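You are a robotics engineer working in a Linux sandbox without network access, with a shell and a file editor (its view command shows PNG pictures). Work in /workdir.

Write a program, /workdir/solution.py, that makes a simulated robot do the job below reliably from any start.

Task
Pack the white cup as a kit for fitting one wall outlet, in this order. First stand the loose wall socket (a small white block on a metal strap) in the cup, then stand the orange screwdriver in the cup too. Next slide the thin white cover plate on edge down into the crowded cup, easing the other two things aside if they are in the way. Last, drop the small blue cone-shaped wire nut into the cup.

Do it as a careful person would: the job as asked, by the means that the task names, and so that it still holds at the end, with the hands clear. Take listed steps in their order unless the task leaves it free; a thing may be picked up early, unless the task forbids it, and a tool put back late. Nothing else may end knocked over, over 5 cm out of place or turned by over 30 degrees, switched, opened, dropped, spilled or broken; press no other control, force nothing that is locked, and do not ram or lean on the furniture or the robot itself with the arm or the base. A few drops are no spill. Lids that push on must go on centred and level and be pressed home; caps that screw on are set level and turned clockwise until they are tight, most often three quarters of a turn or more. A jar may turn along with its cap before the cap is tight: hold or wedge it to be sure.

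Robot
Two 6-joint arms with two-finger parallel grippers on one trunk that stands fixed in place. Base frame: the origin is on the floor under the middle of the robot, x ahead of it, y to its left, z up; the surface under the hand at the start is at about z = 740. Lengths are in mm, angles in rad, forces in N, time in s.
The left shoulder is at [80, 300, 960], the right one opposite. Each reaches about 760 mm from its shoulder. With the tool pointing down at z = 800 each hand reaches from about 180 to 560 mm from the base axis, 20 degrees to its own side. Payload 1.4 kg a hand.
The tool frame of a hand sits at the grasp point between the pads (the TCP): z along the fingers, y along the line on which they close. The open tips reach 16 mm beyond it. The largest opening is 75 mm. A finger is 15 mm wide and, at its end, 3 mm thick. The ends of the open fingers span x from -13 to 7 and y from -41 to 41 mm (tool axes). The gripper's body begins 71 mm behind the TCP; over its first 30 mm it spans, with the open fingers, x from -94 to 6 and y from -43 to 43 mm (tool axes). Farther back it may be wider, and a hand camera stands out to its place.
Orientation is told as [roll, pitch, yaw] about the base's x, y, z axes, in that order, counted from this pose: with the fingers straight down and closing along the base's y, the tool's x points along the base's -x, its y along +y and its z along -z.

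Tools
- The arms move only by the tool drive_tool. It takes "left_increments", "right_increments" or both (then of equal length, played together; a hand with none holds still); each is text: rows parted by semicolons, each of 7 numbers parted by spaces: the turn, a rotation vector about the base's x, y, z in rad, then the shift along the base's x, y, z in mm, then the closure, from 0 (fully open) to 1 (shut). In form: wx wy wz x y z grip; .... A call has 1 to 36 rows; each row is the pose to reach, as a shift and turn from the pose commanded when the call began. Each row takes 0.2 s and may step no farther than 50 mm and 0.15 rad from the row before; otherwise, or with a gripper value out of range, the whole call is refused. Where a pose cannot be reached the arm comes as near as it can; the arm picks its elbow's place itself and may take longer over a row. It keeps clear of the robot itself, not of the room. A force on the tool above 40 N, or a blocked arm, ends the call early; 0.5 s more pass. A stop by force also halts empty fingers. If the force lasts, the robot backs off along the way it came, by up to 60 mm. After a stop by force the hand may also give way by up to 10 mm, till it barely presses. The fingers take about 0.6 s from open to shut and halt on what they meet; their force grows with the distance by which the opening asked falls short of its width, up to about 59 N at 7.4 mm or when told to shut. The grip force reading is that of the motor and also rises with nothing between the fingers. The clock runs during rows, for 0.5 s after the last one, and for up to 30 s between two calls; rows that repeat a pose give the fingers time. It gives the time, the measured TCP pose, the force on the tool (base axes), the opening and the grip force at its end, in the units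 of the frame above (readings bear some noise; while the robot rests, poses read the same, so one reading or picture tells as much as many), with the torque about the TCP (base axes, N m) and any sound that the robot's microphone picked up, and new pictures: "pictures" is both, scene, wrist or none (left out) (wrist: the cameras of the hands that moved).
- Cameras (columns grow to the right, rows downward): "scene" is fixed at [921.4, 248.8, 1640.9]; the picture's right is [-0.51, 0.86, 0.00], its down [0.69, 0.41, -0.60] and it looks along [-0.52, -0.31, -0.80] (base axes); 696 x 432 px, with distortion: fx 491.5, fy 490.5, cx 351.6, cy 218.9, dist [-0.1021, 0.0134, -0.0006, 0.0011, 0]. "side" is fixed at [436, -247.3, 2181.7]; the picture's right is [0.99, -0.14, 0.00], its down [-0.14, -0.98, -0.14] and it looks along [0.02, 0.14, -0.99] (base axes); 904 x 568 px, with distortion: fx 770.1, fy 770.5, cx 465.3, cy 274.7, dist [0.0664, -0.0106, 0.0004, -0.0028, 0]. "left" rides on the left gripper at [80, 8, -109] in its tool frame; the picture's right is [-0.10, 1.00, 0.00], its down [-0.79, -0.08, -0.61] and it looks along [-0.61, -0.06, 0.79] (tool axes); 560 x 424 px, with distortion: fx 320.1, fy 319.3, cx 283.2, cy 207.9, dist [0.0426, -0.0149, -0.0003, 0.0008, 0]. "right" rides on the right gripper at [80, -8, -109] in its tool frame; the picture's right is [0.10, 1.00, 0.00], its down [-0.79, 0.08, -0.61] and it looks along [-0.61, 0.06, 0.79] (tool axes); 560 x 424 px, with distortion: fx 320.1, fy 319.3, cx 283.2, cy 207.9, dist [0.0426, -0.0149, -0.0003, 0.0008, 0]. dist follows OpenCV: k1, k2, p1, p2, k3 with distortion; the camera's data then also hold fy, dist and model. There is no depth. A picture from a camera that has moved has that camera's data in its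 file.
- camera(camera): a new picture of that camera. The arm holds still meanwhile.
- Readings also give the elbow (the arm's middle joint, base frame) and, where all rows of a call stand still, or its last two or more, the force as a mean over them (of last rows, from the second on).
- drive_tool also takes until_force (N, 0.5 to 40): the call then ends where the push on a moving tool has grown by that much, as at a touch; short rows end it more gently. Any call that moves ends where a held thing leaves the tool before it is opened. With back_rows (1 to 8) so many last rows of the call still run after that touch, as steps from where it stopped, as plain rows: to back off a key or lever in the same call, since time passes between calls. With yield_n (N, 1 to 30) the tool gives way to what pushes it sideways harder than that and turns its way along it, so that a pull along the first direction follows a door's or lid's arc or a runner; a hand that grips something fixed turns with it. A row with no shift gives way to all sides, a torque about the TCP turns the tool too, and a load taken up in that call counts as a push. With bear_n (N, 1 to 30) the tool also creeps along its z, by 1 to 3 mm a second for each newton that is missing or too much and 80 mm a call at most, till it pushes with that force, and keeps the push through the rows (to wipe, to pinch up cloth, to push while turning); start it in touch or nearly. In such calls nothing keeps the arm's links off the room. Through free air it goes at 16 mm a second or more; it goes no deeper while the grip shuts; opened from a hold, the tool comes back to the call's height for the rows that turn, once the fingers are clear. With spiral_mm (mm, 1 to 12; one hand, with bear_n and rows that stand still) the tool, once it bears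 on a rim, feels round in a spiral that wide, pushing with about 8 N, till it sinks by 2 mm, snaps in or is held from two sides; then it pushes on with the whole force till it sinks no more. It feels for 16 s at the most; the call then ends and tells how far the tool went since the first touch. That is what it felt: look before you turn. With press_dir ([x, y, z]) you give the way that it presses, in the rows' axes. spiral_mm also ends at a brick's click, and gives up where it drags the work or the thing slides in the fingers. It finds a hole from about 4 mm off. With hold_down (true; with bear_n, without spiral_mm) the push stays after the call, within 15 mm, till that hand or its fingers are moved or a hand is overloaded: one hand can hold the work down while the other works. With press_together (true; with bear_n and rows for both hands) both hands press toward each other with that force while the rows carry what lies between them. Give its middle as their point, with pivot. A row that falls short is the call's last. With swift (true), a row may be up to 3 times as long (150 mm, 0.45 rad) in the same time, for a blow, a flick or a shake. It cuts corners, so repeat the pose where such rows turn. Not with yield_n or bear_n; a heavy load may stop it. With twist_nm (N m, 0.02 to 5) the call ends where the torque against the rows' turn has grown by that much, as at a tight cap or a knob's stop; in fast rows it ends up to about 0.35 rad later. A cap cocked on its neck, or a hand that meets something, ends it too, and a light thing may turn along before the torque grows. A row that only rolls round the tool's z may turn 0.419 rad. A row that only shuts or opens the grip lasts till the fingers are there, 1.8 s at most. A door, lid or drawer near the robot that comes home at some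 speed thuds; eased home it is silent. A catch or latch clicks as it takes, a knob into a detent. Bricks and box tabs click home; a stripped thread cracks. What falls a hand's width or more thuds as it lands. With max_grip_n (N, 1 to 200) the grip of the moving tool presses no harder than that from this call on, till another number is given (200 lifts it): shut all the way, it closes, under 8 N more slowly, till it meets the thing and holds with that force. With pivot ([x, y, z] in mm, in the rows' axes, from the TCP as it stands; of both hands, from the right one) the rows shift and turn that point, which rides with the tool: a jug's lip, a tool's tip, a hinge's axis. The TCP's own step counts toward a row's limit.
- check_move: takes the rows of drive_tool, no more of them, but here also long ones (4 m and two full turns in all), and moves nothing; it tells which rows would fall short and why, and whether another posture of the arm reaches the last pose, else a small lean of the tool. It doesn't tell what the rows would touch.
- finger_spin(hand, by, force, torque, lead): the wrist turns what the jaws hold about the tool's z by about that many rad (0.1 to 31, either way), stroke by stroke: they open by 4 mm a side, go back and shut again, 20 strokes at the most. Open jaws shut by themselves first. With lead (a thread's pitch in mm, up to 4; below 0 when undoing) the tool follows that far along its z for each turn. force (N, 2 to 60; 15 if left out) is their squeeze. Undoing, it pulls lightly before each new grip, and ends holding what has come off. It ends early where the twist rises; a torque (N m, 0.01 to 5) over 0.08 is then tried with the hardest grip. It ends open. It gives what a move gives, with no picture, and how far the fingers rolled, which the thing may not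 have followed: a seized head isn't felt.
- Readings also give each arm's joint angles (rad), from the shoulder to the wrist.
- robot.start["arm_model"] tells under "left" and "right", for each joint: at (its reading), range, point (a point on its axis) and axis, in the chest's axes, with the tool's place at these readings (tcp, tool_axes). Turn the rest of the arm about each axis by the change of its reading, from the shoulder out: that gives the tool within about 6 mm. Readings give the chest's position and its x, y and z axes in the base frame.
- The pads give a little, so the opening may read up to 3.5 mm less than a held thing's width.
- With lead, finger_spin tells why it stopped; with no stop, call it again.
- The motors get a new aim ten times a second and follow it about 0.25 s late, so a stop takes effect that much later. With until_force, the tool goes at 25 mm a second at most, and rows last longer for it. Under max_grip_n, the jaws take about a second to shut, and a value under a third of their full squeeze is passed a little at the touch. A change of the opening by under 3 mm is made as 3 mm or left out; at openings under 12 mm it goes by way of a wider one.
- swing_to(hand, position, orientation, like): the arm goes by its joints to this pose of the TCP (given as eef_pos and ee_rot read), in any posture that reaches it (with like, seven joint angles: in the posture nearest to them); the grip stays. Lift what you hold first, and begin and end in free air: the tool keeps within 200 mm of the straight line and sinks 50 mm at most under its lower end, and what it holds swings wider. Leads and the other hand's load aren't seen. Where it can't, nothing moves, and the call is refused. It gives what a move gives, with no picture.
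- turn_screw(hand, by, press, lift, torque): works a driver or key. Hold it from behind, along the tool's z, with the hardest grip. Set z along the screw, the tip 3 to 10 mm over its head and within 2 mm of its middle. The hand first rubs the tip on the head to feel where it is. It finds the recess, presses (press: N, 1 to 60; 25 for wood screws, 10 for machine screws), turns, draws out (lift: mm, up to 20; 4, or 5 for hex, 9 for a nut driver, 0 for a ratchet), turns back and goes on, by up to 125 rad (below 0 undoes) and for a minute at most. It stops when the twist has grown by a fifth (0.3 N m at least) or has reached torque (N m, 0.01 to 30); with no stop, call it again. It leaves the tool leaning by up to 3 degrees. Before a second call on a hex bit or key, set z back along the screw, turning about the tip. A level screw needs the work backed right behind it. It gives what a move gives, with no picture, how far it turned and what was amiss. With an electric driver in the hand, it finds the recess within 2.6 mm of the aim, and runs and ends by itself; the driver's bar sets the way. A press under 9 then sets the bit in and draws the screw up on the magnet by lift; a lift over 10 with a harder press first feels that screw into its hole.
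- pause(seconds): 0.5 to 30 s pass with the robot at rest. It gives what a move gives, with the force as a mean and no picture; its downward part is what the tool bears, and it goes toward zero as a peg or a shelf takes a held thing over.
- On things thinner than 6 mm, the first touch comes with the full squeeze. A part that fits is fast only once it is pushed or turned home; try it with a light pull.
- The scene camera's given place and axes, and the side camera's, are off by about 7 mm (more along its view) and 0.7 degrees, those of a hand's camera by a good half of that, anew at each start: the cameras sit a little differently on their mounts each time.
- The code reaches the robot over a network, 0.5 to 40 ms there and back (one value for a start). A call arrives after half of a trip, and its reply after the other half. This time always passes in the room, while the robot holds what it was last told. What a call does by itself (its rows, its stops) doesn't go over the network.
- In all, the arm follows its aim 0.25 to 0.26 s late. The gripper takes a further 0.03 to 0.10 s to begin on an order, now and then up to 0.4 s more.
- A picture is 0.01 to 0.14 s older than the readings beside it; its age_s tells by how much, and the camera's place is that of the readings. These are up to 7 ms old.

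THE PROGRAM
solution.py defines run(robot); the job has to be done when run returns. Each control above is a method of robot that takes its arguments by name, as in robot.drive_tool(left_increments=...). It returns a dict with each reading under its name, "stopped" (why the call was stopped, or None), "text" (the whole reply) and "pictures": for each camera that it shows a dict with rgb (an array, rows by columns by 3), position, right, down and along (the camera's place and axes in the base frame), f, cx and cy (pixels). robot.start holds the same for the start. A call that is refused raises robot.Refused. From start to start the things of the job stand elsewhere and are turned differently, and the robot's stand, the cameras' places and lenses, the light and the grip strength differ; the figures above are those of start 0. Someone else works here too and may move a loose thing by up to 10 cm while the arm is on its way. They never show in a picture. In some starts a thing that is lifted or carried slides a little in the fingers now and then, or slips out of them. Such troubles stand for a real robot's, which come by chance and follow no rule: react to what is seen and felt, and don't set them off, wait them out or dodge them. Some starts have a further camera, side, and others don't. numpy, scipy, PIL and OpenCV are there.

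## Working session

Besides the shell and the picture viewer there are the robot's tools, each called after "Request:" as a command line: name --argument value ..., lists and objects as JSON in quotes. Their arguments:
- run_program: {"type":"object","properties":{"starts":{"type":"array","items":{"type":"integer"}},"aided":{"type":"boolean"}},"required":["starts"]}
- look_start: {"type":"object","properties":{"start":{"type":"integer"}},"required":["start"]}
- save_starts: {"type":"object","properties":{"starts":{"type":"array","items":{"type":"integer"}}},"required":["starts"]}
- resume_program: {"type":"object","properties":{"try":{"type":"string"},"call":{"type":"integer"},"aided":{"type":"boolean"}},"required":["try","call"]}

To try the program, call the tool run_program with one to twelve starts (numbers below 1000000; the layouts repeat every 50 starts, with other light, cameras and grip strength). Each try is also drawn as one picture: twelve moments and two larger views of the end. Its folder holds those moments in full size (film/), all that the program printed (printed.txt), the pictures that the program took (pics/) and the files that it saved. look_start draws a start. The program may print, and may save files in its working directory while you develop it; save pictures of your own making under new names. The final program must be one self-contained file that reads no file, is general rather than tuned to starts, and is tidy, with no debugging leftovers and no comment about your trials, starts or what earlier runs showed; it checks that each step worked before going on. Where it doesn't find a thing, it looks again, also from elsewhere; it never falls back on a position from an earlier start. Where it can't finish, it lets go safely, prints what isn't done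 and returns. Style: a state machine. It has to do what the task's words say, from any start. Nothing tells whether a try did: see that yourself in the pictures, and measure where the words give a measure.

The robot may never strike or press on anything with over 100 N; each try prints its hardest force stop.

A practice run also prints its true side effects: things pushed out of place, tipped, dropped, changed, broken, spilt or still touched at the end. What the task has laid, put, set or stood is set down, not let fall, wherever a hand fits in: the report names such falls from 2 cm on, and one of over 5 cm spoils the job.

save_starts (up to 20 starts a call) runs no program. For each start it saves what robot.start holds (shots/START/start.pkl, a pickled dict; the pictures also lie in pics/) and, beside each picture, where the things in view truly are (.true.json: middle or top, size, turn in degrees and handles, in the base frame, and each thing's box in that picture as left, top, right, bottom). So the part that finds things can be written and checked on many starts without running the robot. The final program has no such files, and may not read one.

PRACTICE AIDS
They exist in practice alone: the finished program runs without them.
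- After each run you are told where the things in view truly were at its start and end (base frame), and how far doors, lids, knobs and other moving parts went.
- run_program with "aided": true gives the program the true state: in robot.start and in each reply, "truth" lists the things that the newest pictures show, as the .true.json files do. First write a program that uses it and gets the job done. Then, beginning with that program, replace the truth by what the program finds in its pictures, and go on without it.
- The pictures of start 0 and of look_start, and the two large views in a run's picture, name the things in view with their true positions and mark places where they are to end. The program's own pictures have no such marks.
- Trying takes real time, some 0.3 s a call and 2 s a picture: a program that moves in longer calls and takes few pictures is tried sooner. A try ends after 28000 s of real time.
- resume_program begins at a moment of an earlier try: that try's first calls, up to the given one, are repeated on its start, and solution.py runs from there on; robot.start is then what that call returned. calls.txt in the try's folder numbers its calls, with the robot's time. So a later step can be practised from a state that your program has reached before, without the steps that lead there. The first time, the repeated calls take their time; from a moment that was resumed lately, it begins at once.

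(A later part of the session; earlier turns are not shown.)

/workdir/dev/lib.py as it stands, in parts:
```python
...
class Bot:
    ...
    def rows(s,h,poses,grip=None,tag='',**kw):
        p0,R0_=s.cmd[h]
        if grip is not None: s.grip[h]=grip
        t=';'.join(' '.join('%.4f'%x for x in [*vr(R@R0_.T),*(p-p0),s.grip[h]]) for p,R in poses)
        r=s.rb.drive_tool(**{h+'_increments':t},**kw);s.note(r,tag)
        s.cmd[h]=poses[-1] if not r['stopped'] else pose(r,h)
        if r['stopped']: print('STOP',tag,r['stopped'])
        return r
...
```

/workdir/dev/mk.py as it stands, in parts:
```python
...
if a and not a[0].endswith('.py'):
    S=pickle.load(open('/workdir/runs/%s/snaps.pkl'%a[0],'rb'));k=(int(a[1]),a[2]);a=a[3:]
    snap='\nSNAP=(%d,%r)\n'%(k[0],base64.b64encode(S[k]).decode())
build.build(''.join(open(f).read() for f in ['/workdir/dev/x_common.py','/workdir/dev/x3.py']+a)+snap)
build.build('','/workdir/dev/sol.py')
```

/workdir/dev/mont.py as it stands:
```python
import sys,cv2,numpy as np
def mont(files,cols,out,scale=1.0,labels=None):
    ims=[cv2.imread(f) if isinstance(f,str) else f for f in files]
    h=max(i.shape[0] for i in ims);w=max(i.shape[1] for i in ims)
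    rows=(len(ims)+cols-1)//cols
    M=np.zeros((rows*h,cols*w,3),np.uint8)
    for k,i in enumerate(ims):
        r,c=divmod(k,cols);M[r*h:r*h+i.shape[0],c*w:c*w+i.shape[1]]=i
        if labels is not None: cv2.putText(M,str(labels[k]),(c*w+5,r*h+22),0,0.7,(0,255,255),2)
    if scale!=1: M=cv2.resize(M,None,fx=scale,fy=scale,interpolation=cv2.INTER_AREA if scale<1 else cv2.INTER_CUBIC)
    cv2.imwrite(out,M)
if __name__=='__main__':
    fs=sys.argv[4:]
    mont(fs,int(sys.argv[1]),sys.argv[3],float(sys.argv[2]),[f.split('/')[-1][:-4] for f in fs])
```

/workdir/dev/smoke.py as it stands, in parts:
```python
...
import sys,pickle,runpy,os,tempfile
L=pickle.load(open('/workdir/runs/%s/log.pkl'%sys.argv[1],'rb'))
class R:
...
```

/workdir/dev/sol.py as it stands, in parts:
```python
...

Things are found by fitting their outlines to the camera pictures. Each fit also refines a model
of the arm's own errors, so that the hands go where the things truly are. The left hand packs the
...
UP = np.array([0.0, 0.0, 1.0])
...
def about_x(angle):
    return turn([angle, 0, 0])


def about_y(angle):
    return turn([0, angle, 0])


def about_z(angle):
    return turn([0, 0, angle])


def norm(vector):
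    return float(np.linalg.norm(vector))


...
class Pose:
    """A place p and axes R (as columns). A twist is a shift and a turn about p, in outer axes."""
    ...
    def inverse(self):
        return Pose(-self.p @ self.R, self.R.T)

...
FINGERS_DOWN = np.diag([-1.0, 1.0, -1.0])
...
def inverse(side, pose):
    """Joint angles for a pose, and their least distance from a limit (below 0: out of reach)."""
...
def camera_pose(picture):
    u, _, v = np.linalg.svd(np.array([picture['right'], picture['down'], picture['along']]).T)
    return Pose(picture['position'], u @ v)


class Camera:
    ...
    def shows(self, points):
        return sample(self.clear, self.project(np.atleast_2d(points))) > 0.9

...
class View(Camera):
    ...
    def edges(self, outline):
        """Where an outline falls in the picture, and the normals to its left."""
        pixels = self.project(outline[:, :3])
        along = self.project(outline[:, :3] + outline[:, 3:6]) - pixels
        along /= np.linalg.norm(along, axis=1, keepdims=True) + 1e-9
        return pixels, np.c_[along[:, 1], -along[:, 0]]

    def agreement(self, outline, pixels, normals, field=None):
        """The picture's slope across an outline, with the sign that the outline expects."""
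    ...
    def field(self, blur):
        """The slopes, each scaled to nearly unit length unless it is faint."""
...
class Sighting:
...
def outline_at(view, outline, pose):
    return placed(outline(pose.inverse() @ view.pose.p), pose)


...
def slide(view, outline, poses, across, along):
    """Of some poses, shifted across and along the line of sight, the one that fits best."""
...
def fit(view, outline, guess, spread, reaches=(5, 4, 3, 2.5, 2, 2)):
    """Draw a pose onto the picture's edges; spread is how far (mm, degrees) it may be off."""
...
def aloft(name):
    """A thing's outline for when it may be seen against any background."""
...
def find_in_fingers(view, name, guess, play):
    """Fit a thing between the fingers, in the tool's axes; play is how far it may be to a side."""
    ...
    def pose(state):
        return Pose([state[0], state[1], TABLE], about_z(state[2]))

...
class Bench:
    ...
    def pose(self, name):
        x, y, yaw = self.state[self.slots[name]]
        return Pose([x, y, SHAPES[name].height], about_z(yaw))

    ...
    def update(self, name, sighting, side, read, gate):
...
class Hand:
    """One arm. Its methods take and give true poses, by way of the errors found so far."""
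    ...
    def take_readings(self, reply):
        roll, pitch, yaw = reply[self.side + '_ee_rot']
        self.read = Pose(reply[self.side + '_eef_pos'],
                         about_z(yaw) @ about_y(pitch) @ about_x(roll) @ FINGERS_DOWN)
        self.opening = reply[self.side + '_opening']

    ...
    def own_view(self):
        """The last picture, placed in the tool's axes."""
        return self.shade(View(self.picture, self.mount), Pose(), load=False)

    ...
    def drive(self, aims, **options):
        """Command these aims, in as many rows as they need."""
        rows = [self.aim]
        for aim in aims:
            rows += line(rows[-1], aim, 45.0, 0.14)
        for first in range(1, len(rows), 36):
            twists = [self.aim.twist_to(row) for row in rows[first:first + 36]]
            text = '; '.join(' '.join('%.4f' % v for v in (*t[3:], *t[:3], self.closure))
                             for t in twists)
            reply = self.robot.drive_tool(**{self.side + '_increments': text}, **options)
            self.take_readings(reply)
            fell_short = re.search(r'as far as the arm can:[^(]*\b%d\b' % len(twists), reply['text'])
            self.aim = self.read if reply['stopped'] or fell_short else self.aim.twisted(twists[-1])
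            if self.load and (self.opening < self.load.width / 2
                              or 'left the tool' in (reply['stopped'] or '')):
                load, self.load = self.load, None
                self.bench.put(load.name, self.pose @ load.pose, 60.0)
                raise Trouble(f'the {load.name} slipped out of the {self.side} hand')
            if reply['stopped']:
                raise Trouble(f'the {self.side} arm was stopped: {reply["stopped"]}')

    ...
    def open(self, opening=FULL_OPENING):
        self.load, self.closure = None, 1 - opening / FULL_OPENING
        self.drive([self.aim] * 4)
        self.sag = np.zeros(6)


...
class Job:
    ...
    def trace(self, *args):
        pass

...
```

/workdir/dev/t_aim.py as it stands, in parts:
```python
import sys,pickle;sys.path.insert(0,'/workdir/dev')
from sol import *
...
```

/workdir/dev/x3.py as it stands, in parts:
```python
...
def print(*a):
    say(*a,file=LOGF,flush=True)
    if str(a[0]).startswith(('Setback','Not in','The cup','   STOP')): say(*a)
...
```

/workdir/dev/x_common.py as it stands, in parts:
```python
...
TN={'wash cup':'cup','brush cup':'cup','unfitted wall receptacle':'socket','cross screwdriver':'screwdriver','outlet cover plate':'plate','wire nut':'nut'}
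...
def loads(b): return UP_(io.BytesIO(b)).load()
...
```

Request:
run_program --starts '[22,0,4,5]' --aided true

```text
start 22: the program ran to its end; ended at 255 s after 145 calls; force stops 0; side effects: none; picture: runs/014_start22/film.png
truly, at the start (base frame, mm): unfitted wall receptacle middle [363.0, 234.0, 752.0], turned -97.0 degrees; wash cup top [530.0, 104.0, 744.0], turned -5.0 degrees; cross screwdriver middle [399.0, -299.0, 755.0], turned 137.0 degrees; outlet cover plate middle [420.0, 133.0, 743.0], turned -2.0 degrees; wire nut middle [545.0, 185.0, 752.0], turned -107.0 degrees; laser level switch middle [574.0, -389.0, 841.0], turned to -0.0 degrees (shut 0.0, open 44.0); laser level middle [580.0, -400.0, 787.0], turned -75.0 degrees; flagging tape middle [460.0, -94.0, 755.0], turned -90.0 degrees; brush cup middle [530.0, 104.0, 795.0], turned -5.0 degrees; wire nut middle [654.0, 374.0, 755.0], turned -97.0 degrees; stud finder middle [420.0, -580.0, 756.0], turned 70.0 degrees; wire nut middle [682.0, 342.0, 755.0], turned -87.0 degrees; stud finder switch middle [405.0, -620.0, 778.0], turned to -0.0 degrees (shut 0.0, open 44.0); wire nut middle [654.0, 469.0, 755.0], turned -180.0 degrees; wire nut middle [710.0, 311.0, 755.0], turned -171.0 degrees; wire nut middle [682.0, 438.0, 755.0], turned -175.0 degrees
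truly, at the end (base frame, mm): unfitted wall receptacle middle [558.0, 75.0, 796.0], turned -135.0 degrees; wash cup top [548.0, 92.0, 744.0], turned -24.0 degrees; cross screwdriver middle [575.0, 82.0, 836.0], turned 103.0 degrees; outlet cover plate middle [541.0, 94.0, 801.0], turned -109.0 degrees; wire nut middle [533.0, 109.0, 750.0], turned -18.0 degrees; laser level switch middle [574.0, -389.0, 841.0], turned to -0.0 degrees (shut 0.0, open 44.0); pendulum lock middle [539.0, -390.0, 787.0], turned to -0.0 degrees (shut 0.0, open 44.0); stud finder middle [420.0, -580.0, 756.0], turned 70.0 degrees; stud finder switch middle [405.0, -620.0, 778.0], turned to -0.0 degrees (shut 0.0, open 44.0); laser level middle [580.0, -400.0, 787.0], turned -75.0 degrees; flagging tape middle [460.0, -94.0, 755.0], turned -90.0 degrees; electrical box middle [580.0, -580.0, 775.0], turned -40.0 degrees; brush cup middle [548.0, 92.0, 795.0], turned -24.0 degrees; wire nut middle [654.0, 374.0, 755.0], turned -97.0 degrees; wire nut middle [654.0, 469.0, 755.0], turned -180.0 degrees
truly, parts that move: laser level switch turns from 0 (shut) to 44 (open) degrees: -0 at the start, -0 to -0 on the way, -0 at the end; stud finder switch turns from 0 (shut) to 44 (open) degrees: -0 at the start, -0 to -0 on the way, -0 at the end; pendulum lock turns from 0 (shut) to 44 (open) degrees: -0 at the start, -0 to -0 on the way, -0 at the end; voltage pen switch turns from 0 (shut) to 44 (open) degrees: -0 at the start, -0 to -0 on the way, -0 at the end
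Setback: something was in the way of the plate
The cup is packed.

start 0: the program crashed; ended at 81 s after 55 calls; force stops 0; side effects: none; picture: runs/014_start0/film.png
truly, at the start (base frame, mm): unfitted wall receptacle middle [534.0, 245.0, 752.0], turned 89.0 degrees; wash cup top [685.0, -1.0, 744.0], turned -170.0 degrees; cross screwdriver middle [498.0, -368.0, 755.0], turned 60.0 degrees; outlet cover plate middle [466.0, -64.0, 743.0], turned -87.0 degrees; wire nut middle [539.0, 88.0, 752.0], turned -148.0 degrees; flagging tape middle [510.0, -208.0, 755.0], turned -90.0 degrees; pendulum lock middle [589.0, -390.0, 787.0], turned to -0.0 degrees (shut 0.0, open 44.0); laser level switch middle [624.0, -389.0, 841.0], turned to -0.0 degrees (shut 0.0, open 44.0); laser level middle [630.0, -400.0, 787.0], turned -75.0 degrees; stud finder middle [470.0, -580.0, 756.0], turned 70.0 degrees; wire nut middle [704.0, 374.0, 755.0], turned -97.0 degrees; stud finder switch middle [455.0, -620.0, 778.0], turned to -0.0 degrees (shut 0.0, open 44.0); wire nut middle [732.0, 342.0, 755.0], turned -87.0 degrees; wire nut middle [704.0, 469.0, 755.0], turned -180.0 degrees; wire nut middle [732.0, 438.0, 755.0], turned -175.0 degrees; electrical box middle [630.0, -580.0, 775.0], turned -40.0 degrees
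truly, at the end (base frame, mm): unfitted wall receptacle middle [707.0, -11.0, 795.0], turned 64.0 degrees; wash cup top [688.0, -1.0, 744.0], turned -171.0 degrees; cross screwdriver middle [498.0, -368.0, 755.0], turned 60.0 degrees; outlet cover plate middle [466.0, -64.0, 743.0], turned -87.0 degrees; wire nut middle [539.0, 88.0, 752.0], turned -148.0 degrees; brush cup middle [688.0, -1.0, 795.0], turned -171.0 degrees; voltage pen switch middle [809.0, -27.0, 767.0], turned to -0.0 degrees (shut 0.0, open 44.0); voltage pen middle [863.0, -18.0, 751.0], turned 10.0 degrees; flagging tape middle [510.0, -208.0, 755.0], turned -90.0 degrees; print button middle [950.0, 95.0, 792.0], slid to -0.0 (shut 0.0, open 3.0); water jug cap middle [900.0, -200.0, 993.0], turned -60.0 degrees; water jug middle [905.0, -209.0, 869.0], turned -60.0 degrees; label dial middle [950.0, 168.0, 800.0], turned to 0.0 degrees (shut 0.0, open 120.0); wire nut middle [760.0, 311.0, 755.0], turned -171.0 degrees; pendulum lock middle [589.0, -390.0, 787.0], turned to -0.0 degrees (shut 0.0, open 44.0); laser level switch middle [624.0, -389.0, 841.0], turned to -0.0 degrees (shut 0.0, open 44.0)
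truly, parts that move: pendulum lock turns from 0 (shut) to 44 (open) degrees: -0 at the start, -0 to -0 on the way, -0 at the end; laser level switch turns from 0 (shut) to 44 (open) degrees: -0 at the start, -0 to -0 on the way, -0 at the end; stud finder switch turns from 0 (shut) to 44 (open) degrees: -0 at the start, -0 to -0 on the way, -0 at the end; voltage pen switch turns from 0 (shut) to 44 (open) degrees: -0 at the start, -0 to -0 on the way, -0 at the end; print button slides from 0 (shut) to 3 (open) mm: -0 at the start, -0 to -0 on the way, -0 at the end; label dial turns from 0 (shut) to 120 (open) degrees: 0 at the start, 0 to 0 on the way, 0 at the end; label printer switch turns from 0 (shut) to 44 (open) degrees: 0 at the start, 0 to 0 on the way, 0 at the end
Traceback (most recent call last):
  File "solution.py", line 1791, in run
    try: (restore(TJob,spy) if SNAP else TJob(spy)).run()
         ~~~~~~~~~~~~~~~~~~~~~~~~~~~~~~~~~~~~~~~~~~~~~~^^
  File "solution.py", line 1753, in run
    Job.run(s)
    ~~~~~~~^^^
  File "solution.py", line 1233, in run
    state = state()
  File "solution.py", line 1745, in w
    print('%3d %5.0fs %s %s'%(len(spy.log)-1+spy.base,spy.last.get('clock',0),k,s.todo[0] if s.todo else ''));spy.snap(s,k);return f()
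                                                                                                                                   ~^^
  File "solution.py", line 1630, in inspect
    self.travel(hand, next(viewpoints(hand, self.extent('cup'), self.blocks(), 200, (50, 90))))
                      ~~~~^^^^^^^^^^^^^^^^^^^^^^^^^^^^^^^^^^^^^^^^^^^^^^^^^^^^^^^^^^^^^^^^^^^^
StopIteration

start 4: the program ran to its end; ended at 431 s after 230 calls; force stops 0; side effects: wash cup was pushed out of place; picture: runs/014_start4/film.png
truly, at the start (base frame, mm): unfitted wall receptacle middle [424.0, 350.0, 752.0], turned -94.0 degrees; wash cup top [448.0, 171.0, 744.0], turned -66.0 degrees; cross screwdriver middle [348.0, -294.0, 755.0], turned 24.0 degrees; outlet cover plate middle [289.0, 11.0, 743.0], turned 172.0 degrees; wire nut middle [398.0, 301.0, 752.0], turned 50.0 degrees; brush cup middle [448.0, 171.0, 795.0], turned -66.0 degrees; laser level switch middle [524.0, -439.0, 841.0], turned to -0.0 degrees (shut 0.0, open 44.0); pendulum lock middle [489.0, -440.0, 787.0], turned to -0.0 degrees (shut 0.0, open 44.0); laser level middle [530.0, -450.0, 787.0], turned -75.0 degrees; wire nut middle [604.0, 324.0, 755.0], turned -97.0 degrees; wire nut middle [632.0, 292.0, 755.0], turned -87.0 degrees; wire nut middle [604.0, 419.0, 755.0], turned -180.0 degrees; flagging tape middle [410.0, -58.0, 755.0], turned -90.0 degrees; wire nut middle [632.0, 388.0, 755.0], turned -175.0 degrees; wire nut middle [632.0, 419.0, 755.0], turned -88.0 degrees; wire nut middle [660.0, 261.0, 755.0], turned -171.0 degrees
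truly, at the end (base frame, mm): unfitted wall receptacle middle [516.0, 144.0, 793.0], turned -109.0 degrees; cross screwdriver middle [525.0, 160.0, 845.0], turned 83.0 degrees; outlet cover plate middle [489.0, 154.0, 801.0], turned -109.0 degrees; wire nut middle [480.0, 165.0, 756.0], turned -37.0 degrees; laser level switch middle [524.0, -439.0, 841.0], turned to -0.0 degrees (shut 0.0, open 44.0); pendulum lock middle [489.0, -440.0, 787.0], turned to -0.0 degrees (shut 0.0, open 44.0); laser level middle [530.0, -450.0, 787.0], turned -75.0 degrees; brush cup middle [500.0, 150.0, 795.0], turned -64.0 degrees; stud finder middle [370.0, -630.0, 756.0], turned 70.0 degrees; stud finder switch middle [355.0, -670.0, 778.0], turned to -0.0 degrees (shut 0.0, open 44.0); wire nut middle [604.0, 324.0, 755.0], turned -97.0 degrees; wire nut middle [604.0, 419.0, 755.0], turned -180.0 degrees; flagging tape middle [410.0, -58.0, 755.0], turned -90.0 degrees; nine-volt battery middle [600.0, 500.0, 748.0], turned -77.0 degrees; wire nut middle [632.0, 388.0, 755.0], turned -175.0 degrees; wire nut middle [632.0, 419.0, 755.0], turned -88.0 degrees
truly, parts that move: laser level switch turns from 0 (shut) to 44 (open) degrees: -0 at the start, -0 to -0 on the way, -0 at the end; pendulum lock turns from 0 (shut) to 44 (open) degrees: -0 at the start, -0 to -0 on the way, -0 at the end; stud finder switch turns from 0 (shut) to 44 (open) degrees: -0 at the start, -0 to -0 on the way, -0 at the end; voltage pen switch turns from 0 (shut) to 44 (open) degrees: -0 at the start, -0 to -0 on the way, -0 at the end
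Setback: the socket did not reach the floor of the cup
Setback: the socket did not reach the floor of the cup
Setback: the socket did not reach the floor of the cup
Setback: the socket did not reach the floor of the cup
Setback: the socket did not reach the floor of the cup
Setback: the socket did not reach the floor of the cup
Setback: the socket did not reach the floor of the cup
Setback: the socket did not reach the floor of the cup
The cup is packed.

start 5: the program ran to its end; ended at 596 s after 358 calls; force stops 0; side effects: none; picture: runs/014_start5/film.png
truly, at the start (base frame, mm): unfitted wall receptacle middle [514.0, 179.0, 752.0], turned -67.0 degrees; wash cup top [580.0, 70.0, 744.0], turned -165.0 degrees; cross screwdriver middle [448.0, -369.0, 755.0], turned 77.0 degrees; outlet cover plate middle [366.0, 3.0, 743.0], turned -63.0 degrees; wire nut middle [457.0, 17.0, 752.0], turned 71.0 degrees; flagging tape middle [460.0, -190.0, 755.0], turned -90.0 degrees; pendulum lock middle [539.0, -390.0, 787.0], turned to -0.0 degrees (shut 0.0, open 44.0); laser level switch middle [574.0, -389.0, 841.0], turned to -0.0 degrees (shut 0.0, open 44.0); laser level middle [580.0, -400.0, 787.0], turned -75.0 degrees; wire nut middle [654.0, 374.0, 755.0], turned -97.0 degrees; stud finder middle [420.0, -580.0, 756.0], turned 70.0 degrees; brush cup middle [580.0, 70.0, 795.0], turned -165.0 degrees; wire nut middle [682.0, 342.0, 755.0], turned -87.0 degrees; stud finder switch middle [405.0, -620.0, 778.0], turned to -0.0 degrees (shut 0.0, open 44.0); wire nut middle [654.0, 469.0, 755.0], turned -180.0 degrees; wire nut middle [710.0, 311.0, 755.0], turned -171.0 degrees
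truly, at the end (base frame, mm): unfitted wall receptacle middle [587.0, 72.0, 795.0], turned 65.0 degrees; wash cup top [569.0, 82.0, 744.0], turned -177.0 degrees; cross screwdriver middle [599.0, 89.0, 845.0], turned 77.0 degrees; outlet cover plate middle [560.0, 86.0, 801.0], turned 69.0 degrees; wire nut middle [458.0, 19.0, 752.0], turned 73.0 degrees; laser level switch middle [574.0, -389.0, 841.0], turned to -0.0 degrees (shut 0.0, open 44.0); pendulum lock middle [539.0, -390.0, 787.0], turned to -0.0 degrees (shut 0.0, open 44.0); flagging tape middle [460.0, -190.0, 755.0], turned -90.0 degrees; stud finder middle [420.0, -580.0, 756.0], turned 70.0 degrees; stud finder switch middle [405.0, -620.0, 778.0], turned to -0.0 degrees (shut 0.0, open 44.0); laser level middle [580.0, -400.0, 787.0], turned -75.0 degrees; electrical box middle [580.0, -580.0, 775.0], turned -40.0 degrees; wire nut middle [654.0, 374.0, 755.0], turned -97.0 degrees; brush cup middle [569.0, 82.0, 795.0], turned -177.0 degrees; wire nut middle [654.0, 469.0, 755.0], turned -180.0 degrees
truly, parts that move: pendulum lock turns from 0 (shut) to 44 (open) degrees: -0 at the start, -0 to -0 on the way, -0 at the end; laser level switch turns from 0 (shut) to 44 (open) degrees: -0 at the start, -0 to -0 on the way, -0 at the end; stud finder switch turns from 0 (shut) to 44 (open) degrees: -0 at the start, -0 to -0 on the way, -0 at the end; voltage pen switch turns from 0 (shut) to 44 (open) degrees: -0 at the start, -0 to -0 on the way, -0 at the end; print button slides from 0 (shut) to 3 (open) mm: -0 at the start, -0 to -0 on the way, -0 at the end; label dial turns from 0 (shut) to 120 (open) degrees: 0 at the start, 0 to 0 on the way, 0 at the end
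Setback: the screwdriver did not reach the floor of the cup
Setback: the screwdriver did not reach the floor of the cup
Setback: the screwdriver did not reach the floor of the cup
Setback: the screwdriver did not reach the floor of the cup
Setback: the screwdriver did not reach the floor of the cup
Setback: the screwdriver did not reach the floor of the cup
Setback: the screwdriver did not reach the floor of the cup
Setback: the screwdriver did not reach the floor of the cup
Setback: the screwdriver did not reach the floor of the cup
Setback: the screwdriver did not reach the floor of the cup
Setback: the screwdriver did not reach the floor of the cup
Setback: the screwdriver did not reach the floor of the cup
Setback: the screwdriver did not reach the floor of the cup
Setback: the screwdriver did not reach the floor of the cup
Setback: the fingers did not close on the nut as they should
Not in the cup: nut
```

```bash
cd /workdir; cut -c1-250 runs/014_start22/trace.txt | grep -v " see " | sed -n 1,200p
```

```text
  0     0s begin socket
  0     0s survey socket
  4     7s find_cup socket
  6    15s locate socket
  8    18s choose socket
      #8 choose 0.90 ('left', array([-48.,   0.,  13.]), 74) None
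  8    18s approach socket
 10    24s grasp socket
      #14 at grasp off [-0.2  0.4  1.1] z -1.1 [-5.8, 1.3, 1.1]
      #15 gripped 17.3 27.5
      #17 load 0.73/0.62 still 0.65 [-0.9 -0.  -0.4] [ 0.2 -1.3  0.1] est c [45.4 -0.  23.3] slant 72.9 TRUE c [45.4  0.6 23.6] tilt 0 est 1
 17    33s carry socket
      #21 load 0.63/0.61 still 0.24 [2.7 0.3 0.8] [-0.8  2.4  0.1] est c [48.1  0.2 24. ] slant 75.4 TRUE c [51.  -1.3 18.8] tilt 86 est 86
      #23 hover foot [  1.2   0.1 122.9] mid [  8.4  -0.  174.9] cup err [ 2.5 -1.5] yaw -5.0 | soc [  4.9  -1.2 174. ] tilt 89 z [866.0, 970.0]
 24    42s stand_socket socket
      #25 h18 foot [ 5.6  0.2 16.7] mid [13.8  0.3 68.5] cup err [ 2.5 -1.5] yaw -5.0 | soc [ 9.7 -2.4 69. ] tilt 88 z [760.0, 865.0]
      #26 h-3 foot [17.2 -1.9 -0.1] mid [26.1 -1.8 51.6] cup err [ 2.5 -1.5] yaw -5.0 | soc [22.3 -1.5 52. ] tilt 87 z [743.0, 848.0]
      #26 down foot [17.2 -1.9 -0.1] mid [26.1 -1.8 51.6] cup err [ 2.5 -1.5] yaw -5.0 | soc [22.3 -1.5 52. ] tilt 87 z [743.0, 848.0]
 29    52s inspect socket
      #31 inspect cup err [ 1.3 -2.2] yaw -5.0 | soc [22.3 -1.5 52. ] tilt 87 z [743.0, 848.0]
 31    58s locate screwdriver
      #34 MISS screwdriver 140 ['0.54', '0.52']
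      #36 MISS nut 40 []
 36    68s choose screwdriver
      #36 choose 1.29 ('right', array([-7.,  0.,  4.]), 90) None
 36    68s approach screwdriver
 38    72s grasp screwdriver
      #42 at grasp off [-0.2 -0.1 -3.5] z 3.5 [-2.2, -0.6, 6.1]
      #43 gripped 26.6 43.4
 44    80s hand_over screwdriver
      #48 meet 0.59/0.77 [-3.  -2.8 26.5] [ -0.4 -13.4   3.5] est c [ 58.4   0.  104.5] slant 65.2 TRUE c [69.7  1.2 82. ] slant 72.8
      #50 meet 0.73/0.77 [ -1.    2.6 -17.9] [-0.2  8.7  1.1] est c [61.3  2.1 23.9] slant 87.2 TRUE c [68.2  0.4 17.3] slant 86.1
      #54 gripped 31.2 45.2
      #58 load 0.63/0.48 still 0.20 [ 7.9 -0.3 -7. ] [-0.1  3.1  0.1] est c [69.5 -0.3  0.9] slant 82.1 TRUE c [73.6 -2.9  2.5] slant 77.8
 58   112s carry screwdriver
      #62 load 0.81/0.47 still 0.72 [-4.6  0.4 10.3] [ 0.  -4.5 -0.5] est c [64.9  0.1 11.2] slant 77.6 TRUE c [75.  -2.1  0.3] slant 78.5
      #64 hover foot [-10.1  10.5 124.5] mid [ -9.6  10.5 226.5] cup err [ 2.3 -0.8] yaw -5.0 | scr [-19.3   7.1 220. ] tilt 92 z [861.0, 1066.0] tip [-20.    8.8 118. ]
 65   123s stand_screwdriver screwdriver
      #68 h-3 foot [15.8 29.   4. ] mid [ 24.   19.7 105.3] cup err [ 2.7 -1.7] yaw -5.0 | scr [ 14.3  20.1 100. ] tilt 96 z [740.0, 948.0] tip [ 5.4 32.  -0.9]
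      #68 down foot [15.8 29.   4. ] mid [ 24.   19.7 105.3] cup err [ 2.7 -1.7] yaw -5.0 | scr [ 14.3  20.1 100. ] tilt 96 z [740.0, 948.0] tip [ 5.4 32.  -0.9]
 71   134s inspect screwdriver
      #73 inspect cup err [ 2.8 -1.8] yaw -5.0 | soc [18.9 -6.2 52. ] tilt 89 z [743.0, 850.0] | scr [24.9 10.5 91. ] tilt 111 z [732.0, 937.0] tip [-10.9  29.3  -2.6]
 73   140s locate plate
 75   142s choose plate
      #75 choose 1.37 ('left', array([-51.,   0.,  16.]), 74) None
 75   142s approach plate
 77   147s grasp plate
      #85 at grasp off [-1.   0.3  0.8] z -1.1 [-2.4, 0.2, 4.0]
      #86 at grasp off [-1.1  0.3  0.5] z -0.8 [0.2, -0.7, -1.9]
      #87 gripped 69.3 26.6
      #89 load 0.74/0.65 still 0.66 [ 0.4 -0.3  0.4] [ 2.5  2.5 -0. ] est c [45.5 -0.3 29.1] slant 76.5 TRUE c [44.5  1.1 28.2] tilt 0 est 3
 89   159s carry plate
      #93 load 0.40/0.65 still 0.39 [-0.6  0.1  0.5] [-1.3  1.1 -0.1] est c [44.9 -0.2 29.6] slant 77.6 TRUE c [47.9 -2.6 26.1] tilt 91 est 88
      #96 hover foot [ -9.4   0.6 124.7] mid [ -9.5   0.5 181.7] cup err [ 2.5 -1.9] yaw -5.0 | pla [-10.1  -4.3 181. ] tilt 92 z [868.0, 983.0]
 97   172s slide_plate plate
      #98 h75 foot [-9.1 -0.9 74.6] mid [ -8.8  -0.9 131.6] cup err [ 2.5 -1.9] yaw -5.0 | pla [-10.1  -4.3 132. ] tilt 92 z [818.0, 933.0]
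      #99 h48 foot [-3.2 -0.8 48.5] mid [ -3.3  -1.  105.5] cup err [ 1.5 -2.3] yaw -6.0 | pla [ -5.1  -3.2 106. ] tilt 92 z [792.0, 907.0]
      #100 h25 foot [-0.3  2.  26.4] mid [ 0.3  2.  83.4] cup err [-7.4 -1.7] yaw -14.0 | pla [-11.3  -1.5  83. ] tilt 91 z [770.0, 885.0]
      #101 h4 foot [ 3.8  0.4 10.5] mid [ 5.4  0.4 67.5] cup err [-10.   -0.6] yaw -17.0 | pla [-8.5 -0.3 68. ] tilt 90 z [754.0, 869.0]
101   179s ease_aside plate
Setback: something was in the way of the plate
102   182s recover plate
104   187s carry plate
      #108 load 0.35/0.63 still 0.14 [3.3 0.6 0.7] [-1.2  3.2  0.6] est c [48.8  0.3 29.8] slant 79.7 TRUE c [52.  -2.2 26.8] tilt 91 est 87
      #109 hover foot [ -9.6  -0.3 123.9] mid [ -9.8  -0.2 180.9] cup err [ 2.7 -3.3] yaw -27.0 | pla [-11.4  -3.7 177. ] tilt 92 z [863.0, 978.0]
110   194s slide_plate plate
      #111 h75 foot [-9.  -0.9 74.1] mid [ -9.1  -0.9 131.1] cup err [ 2.7 -3.3] yaw -27.0 | pla [-10.5  -3.3 127. ] tilt 92 z [813.0, 928.0]
      #112 h48 foot [-5.9  1.5 45.3] mid [ -5.5   1.5 102.3] cup err [ 2.7 -3.3] yaw -27.0 | pla [-7.8 -2.2 98. ] tilt 91 z [785.0, 900.0]
      #113 h25 foot [-3.4 -0.7 23. ] mid [-2.3 -0.6 80. ] cup err [ 1.9 -1.4] yaw -24.0 | pla [-5. -1. 76.] tilt 90 z [762.0, 877.0]
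      #114 h4 foot [ 0.4 -0.2  7.2] mid [ 2.9 -0.3 64.1] cup err [-3.5 -1.5] yaw -25.0 | pla [-5.9 -1.4 60. ] tilt 89 z [746.0, 862.0]
      #114 down foot [ 0.4 -0.2  7.2] mid [ 2.9 -0.3 64.1] cup err [-3.5 -1.5] yaw -25.0 | pla [-5.9 -1.4 60. ] tilt 89 z [746.0, 862.0]
117   206s inspect plate
      #119 inspect cup err [ 1.9 -0.5] yaw -24.0 | soc [ 15.8 -11.8  52. ] tilt 89 z [743.0, 850.0] | scr [28.8  1.2 92. ] tilt 107 z [733.0, 938.0] tip [ 7.3 33.6 -2.3] | pla [-12.6  -1.   57. ] tilt 96 z [744.0, 858.0]
119   212s locate nut
121   216s choose nut
      #121 choose 1.25 ('left', array([ 4.,  0., 10.]), 85) None
121   216s approach nut
123   220s grasp nut
      #127 at grasp off [-0.6  1.6  1.7] z -1.8 [-4.1, 0.7, 0.1]
      #128 gripped 13.5 16.2
129   228s carry nut
      #133 hover foot [-29.8  -0.2 144.2] mid [-29.8  -0.2 144.2] cup err [ 2.3 -0.1] yaw -24.0 | nut [-26.   -0.1 144. ] tilt 73 z [875.0, 901.0]
134   236s drop_nut nut
      #139 down foot [-20.3   1.8 124.6] mid [-20.3   1.8 124.6] cup err [ 2.3 -0.1] yaw -24.0 | nut [-16.2  -0.3 126. ] tilt 77 z [857.0, 883.0]
142   246s inspect nut
      #144 inspect cup err [ 2.7 -1. ] yaw -24.0 | soc [ 15.8 -11.8  52. ] tilt 89 z [743.0, 850.0] | scr [28.8  1.2 92. ] tilt 108 z [733.0, 938.0] tip [ 6.8 35.  -1.7] | pla [-7.2 -0.9 57. ] tilt 91 z [744.0, 858.0] | nut [-20.4   9.9   6. ] tilt 1
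144   250s finish 
The cup is packed.
```

```bash
cd /workdir; cut -c1-220 runs/014_start4/trace.txt | sed -n 8,42p; echo ......; cut -c1-220 runs/014_start5/trace.txt | grep -n "screwdriver" | head -3; cut -c1-250 runs/014_start5/trace.txt | grep -v " see " | awk '/hand_over/{f=1} f' | head -22
```

```text
      #10 see nut 0.76/1.00  pre [ 2.1 -1.3  0. ] err [-1.4 -0.1]
 10    26s choose socket
      #10 choose 1.06 ('left', array([-48.,   0.,  12.]), 78) None
 10    26s approach socket
      #12 see socket 0.87/0.75  pre [-6.1  0.5 -9.6] err [-1.1 -0.1]
 12    31s grasp socket
      #15 see socket 0.86/0.75  pre [ 0.2  0.1 -0.1] err [-1.2 -0.4]
      #21 at grasp off [-1.5 -0.8 -3.2] z 2.8 [0.6, 0.5, 1.7]
      #22 gripped 17.0 30.5
      #24 load 0.72/0.61 still 0.56 [-2.4  0.3  1.9] [0.4 1.3 1.2] est c [43.3  0.3 23.5] slant 79.3 TRUE c [44.1 -0.3 21.6] tilt 0 est 1
 24    44s carry socket
      #26 see cup 0.77/1.00  pre [-1.6  0.3 -0.4] err [ 1.1 -1.5]
      #26 see plate 0.81/1.00  pre [ 6.  -6.4 -1.2] err [ 4.1 -1.9]
      #28 load 0.56/0.60 still 0.53 [-0.9 -0.3  0.5] [-0.6 -5.  -0.5] est c [42.3 -0.  23.9] slant 74.4 TRUE c [48.9  1.7 13.7] tilt 85 est 93
      #33 hover foot [  2.4  -1.1 124.6] mid [  9.4  -1.  176.6] cup err [ 1.6 -1. ] yaw -66.0 | soc [  0.6  -1.9 173. ] tilt 87 z [865.0, 970.0]
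 34    60s stand_socket socket
      #35 h18 foot [ 5.5  1.1 17.2] mid [14.   1.1 69. ] cup err [ 1.6 -1. ] yaw -66.0 | soc [ 4.4 -0.6 66. ] tilt 85 z [757.0, 863.0]
      #36 h-3 foot [23.  -0.1  7.5] mid [30.8 -0.4 59.4] cup err [-5.7 -1.3] yaw -66.0 | soc [14.2 -1.6 56. ] tilt 86 z [748.0, 853.0]
Setback: the socket did not reach the floor of the cup
 36    65s recover socket
 38    69s carry socket
      #40 see cup 0.76/1.00  pre [ 6.  -2.1  0. ] err [-4.1  0.2]
      #40 see plate 0.80/1.00  pre [-0.6 -3.2 -1.5] err [ 4.8 -2.4]
      #40 see screwdriver 0.83/1.00  pre [ 11.5 -23.8 -12. ] err [ 2.2 -0.1]
      #42 load 0.58/0.60 still 0.53 [-0.3 -0.2  0.4] [-0.6 -1.9 -1.1] est c [43.   0.1 23.8] slant 77.5 TRUE c [49.5  1.7 14.3] tilt 86 est 91
      #43 hover foot [  2.3  -0.7 125. ] mid [  9.2  -0.4 177.1] cup err [-3.9 -1.3] yaw -66.0 | soc [ -5.7  -1.9 173. ] tilt 85 z [864.0, 970.0]
 44    83s stand_socket socket
      #45 h18 foot [ 5.8  0.1 17.5] mid [14.1  0.1 69.3] cup err [-3.9 -1.3] yaw -66.0 | soc [-0.6 -1.3 65. ] tilt 83 z [756.0, 862.0]
      #46 h-3 foot [22.5 -2.7  6.9] mid [30.6 -2.5 58.7] cup err [-6.1 -1. ] yaw -66.0 | soc [13.3 -1.9 55. ] tilt 84 z [746.0, 852.0]
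Setback: the socket did not reach the floor of the cup
 46    88s recover socket
 48    92s carry socket
      #50 see cup 0.78/1.00  pre [ 5.7 -2.6  0.1] err [-5.   0.7]
      #50 see plate 0.81/1.00  pre [-0.6 -2.8 -1.6] err [ 4.5 -2.7]
      #52 load 0.62/0.61 still 0.56 [ 1.8  0.1 -2.6] [-0.5  3.1 -0.8] est c [44.7  0.2 21.2] slant 80.6 TRUE c [48.9  1.3 15.7] tilt 86 est 86
......
33:      #44 see screwdriver 0.56/1.00  pre [  8.3 -17.7  -0. ] err [ 0.8 -4.8]
45: 59    99s locate screwdriver
46:      #62 see screwdriver 0.71/1.00  pre [-11.7   7.7  -0.3] err [-5.6 -1.8]
 75   125s hand_over screwdriver
      #81 meet 0.60/0.79 [-16.6  -2.   27.6] [ -0.6 -12.6   4.3] est c [ 44.8  -4.4 104.5] slant 66.3 TRUE c [61.3 -5.5 79.6] slant 77.1
      #83 meet 0.69/0.77 [ -0.6   1.  -23.7] [-0.4 12.9  2. ] est c [59.   1.1 17.1] slant 91.8 TRUE c [70.1 -1.8 12.9] slant 89.7
      #89 gripped 30.8 41.6
      #93 load 0.66/0.45 still 0.38 [ 3.  -0.8 -9.9] [-0.   4.1  0.6] est c [64.7 -0.8 -2. ] slant 83.1 TRUE c [71.5 -6.8  2. ] slant 78.8
 93   162s carry screwdriver
      #97 load 0.73/0.44 still 0.73 [-11.3  -1.2  24.5] [  0.  -13.3  -0.5] est c [53.4 -2.  22.5] slant 69.8 TRUE c [71.  -4.7  2.5] slant 77.3
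      #100 hover foot [ -6.5   9.1 124.8] mid [ -7.1   9.2 226.8] cup err [-1.6  2.6] yaw -164.0 | scr [ -4.4  10.1 218. ] tilt 85 z [859.0, 1065.0] tip [  4.4   8.  116.4]
101   176s stand_screwdriver screwdriver
      #107 h-3 foot [17.8 29.   7.2] mid [ 24.8  20.4 108.6] cup err [-7.5  1.1] yaw -164.0 | scr [ 22.5  20.8 102. ] tilt 90 z [743.0, 949.0] tip [23.7 27.3  0.2]
Setback: the screwdriver did not reach the floor of the cup
107   185s recover screwdriver
109   189s carry screwdriver
      #113 load 0.75/0.44 still 0.74 [-11.8  -1.8  26.6] [  0.4 -15.2  -1.7] est c [52.8 -2.5 24.7] slant 67.9 TRUE c [71.6 -2.4  1.6] slant 78.9
      #114 hover foot [ -8.5  10.  123.5] mid [ -8.4   9.9 225.5] cup err [ 2.8 -1.4] yaw -164.0 | scr [ -0.5   8.5 217. ] tilt 86 z [858.0, 1064.0] tip [  8.4   6.5 115.4]
115   200s stand_screwdriver screwdriver
      #117 h-3 foot [17.6 29.8  8.3] mid [ 24.3  21.  109.7] cup err [ 0.5 -3.6] yaw -166.0 | scr [ 30.8  16.8 103. ] tilt 90 z [744.0, 950.0] tip [34.4 22.4  1.2]
Setback: the screwdriver did not reach the floor of the cup
117   206s recover screwdriver
119   210s carry screwdriver
      #123 load 0.74/0.45 still 0.74 [-11.6  -1.4  26. ] [  0.3 -14.6  -1.6] est c [53.  -2.2 24. ] slant 68.4 TRUE c [71.4 -4.4  2.4] slant 78.8
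      #124 hover foot [ -7.    9.8 124.7] mid [ -7.    9.6 226.7] cup err [ 1.1 -3.6] yaw -169.0 | scr [ -0.2   5.4 218. ] tilt 86 z [859.0, 1065.0] tip [  8.5   3.4 116.4]
```

```bash
cd /workdir; cat > dev/rl.py <<'E'
"""helpers to read practice logs"""
import sys,pickle;sys.path.insert(0,'/workdir/dev')
exec(open('/workdir/dev/sol.py').read());exec(open('/workdir/dev/x_common.py').read())
from mont import mont
def overlay(pic,v,rows,pad=25,size=420,dots=True,box=None):
    px,n=v.edges(rows);a=v.agreement(rows,px,n,v.field(0));sh=v.shows(rows[:,:3])
    h,w=pic['rgb'].shape[:2]
    lo=np.clip(px.min(0)-pad,0,[w-20,h-20]).astype(int);hi=np.clip(px.max(0)+pad,lo+20,[w,h]).astype(int)
    if box: lo,hi=np.array(box[:2]),np.array(box[2:])
    im=(255*(pic['rgb'][lo[1]:hi[1],lo[0]:hi[0],::-1]/255)**.7).astype(np.uint8);k=size/max(im.shape[:2])
    im=cv2.resize(im,None,fx=k,fy=k,interpolation=cv2.INTER_CUBIC)
    for p,s,q in zip((px-lo+.5)*k-.5,a,sh):
        if dots: cv2.circle(im,(int(round(p[0])),int(round(p[1]))),1,(255,0,0) if not q else (0,220,0) if s>.4 else (0,200,255) if s>-.2 else (0,0,255),-1)
    return im
def rdp(r,s):
    a,p,y=r[s+'_ee_rot'];return Pose(r[s+'_eef_pos'],about_z(y)@about_y(p)@about_x(a)@FINGERS_DOWN)
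class Run:
    def __init__(s,name):
        s.name=name;s.L=pickle.load(open('/workdir/runs/%s/log.pkl'%name,'rb'));s.S=pickle.load(open('/workdir/runs/%s/snaps.pkl'%name,'rb'));s.T=open('/workdir/runs/%s/trace.txt'%name).read().split('\n')
    def state(s,i):
        k=[k for k in s.S if k[0]<=i][-1];return loads(s.S[k])
    def hand(s,side,i):
        _,J,H,*_=s.state(i);h=Hand.__new__(Hand);h.__dict__.update(H[side]);h.bench=J['bench'];h.J=J
        for k,kw,r in s.L[:i+1]:
            if k=='drive_tool': h.take_readings(r)
            if k=='camera' and kw['camera']==side: h.picture=r['pictures'][side];h.read=camera_pose(h.picture)@h.given_mount.inverse()
        return h
    def truth(s,i,name):
        for k,kw,r in s.L[i::-1]:
            for t in r.get('truth') or []:
                c=t.get('centre',t.get('top'))
                if TN.get(t['name'])==name and not(name=='nut' and 753.5<c[2]<757 and c[0]>590 and c[1]>240): return t
    def calls(s,tag):
        return [int(l.split()[0][1:]) for l in s.T if l.strip().startswith('#') and l.split()[1]==tag]
    def name_at(s,i): return s.state(i)[1]['todo'][0]
E
cat > dev/t_ih.py <<'E'
from rl import *
ims=[]
for run,i in (('014_start22',48),('014_start22',50),('014_start22',58),('014_start22',62),('014_start5',81),('014_start5',83),('014_start5',93),('014_start5',97)):
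    R=Run(run);h=R.hand('left',i);v=h.own_view();t=R.truth(i,'screwdriver')
    c=h.pose.inverse()@np.array(t['centre']);d=c-h.pose.inverse()@np.array(t['handles'][0]);d/=norm(d);y=np.cross(d,UP);y/=norm(y)
    P=Pose(c,np.c_[d,y,np.cross(d,y)])
    s=find_in_fingers(v,'screwdriver',P,8);s2=fit(v,aloft('screwdriver'),slide(v,aloft('screwdriver'),[P],10,4),(3,3,3,2,2,2))
    print(i,P.p,'wide',s.pose.p,'%.2f'%s.score,'near',s2.pose.p,'%.2f'%s2.score)
    ims.append(overlay(h.picture,v,outline_at(v,driver_outline,s.pose),size=560,box=(170,0,390,330)))
mont(ims,4,'dev/m1.png')
E
python3 dev/t_ih.py
```

```text
48 [69.7  1.2 82. ] wide [ 59.1   0.4 102.9] 0.59 near [68.4  2.9 86.2] 0.50
50 [68.2  0.4 17.3] wide [61.   2.2 24.6] 0.73 near [62.   2.3 22.4] 0.74
58 [73.6 -2.9  2.5] wide [68.  -0.4  2.8] 0.64 near [71.7  0.   4. ] 0.54
62 [74.6 -2.   0.3] wide [63.  -0.4 16.2] 0.79 near [71.6 -0.4  4.4] 0.69
81 [61.3 -5.5 79.6] wide [ 44.7  -4.3 104.5] 0.60 near [57.   0.1 82.8] 0.55
83 [70.1 -1.8 12.9] wide [58.5  1.  18.1] 0.69 near [59.4  1.4 15.8] 0.70
93 [71.5 -6.8  2. ] wide [65.1 -0.8 -3.2] 0.63 near [67.  -1.4  1.4] 0.53
97 [70.5 -5.   2.5] wide [52.3 -2.8 25.7] 0.76 near [66.6 -2.   3. ] 0.68
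```

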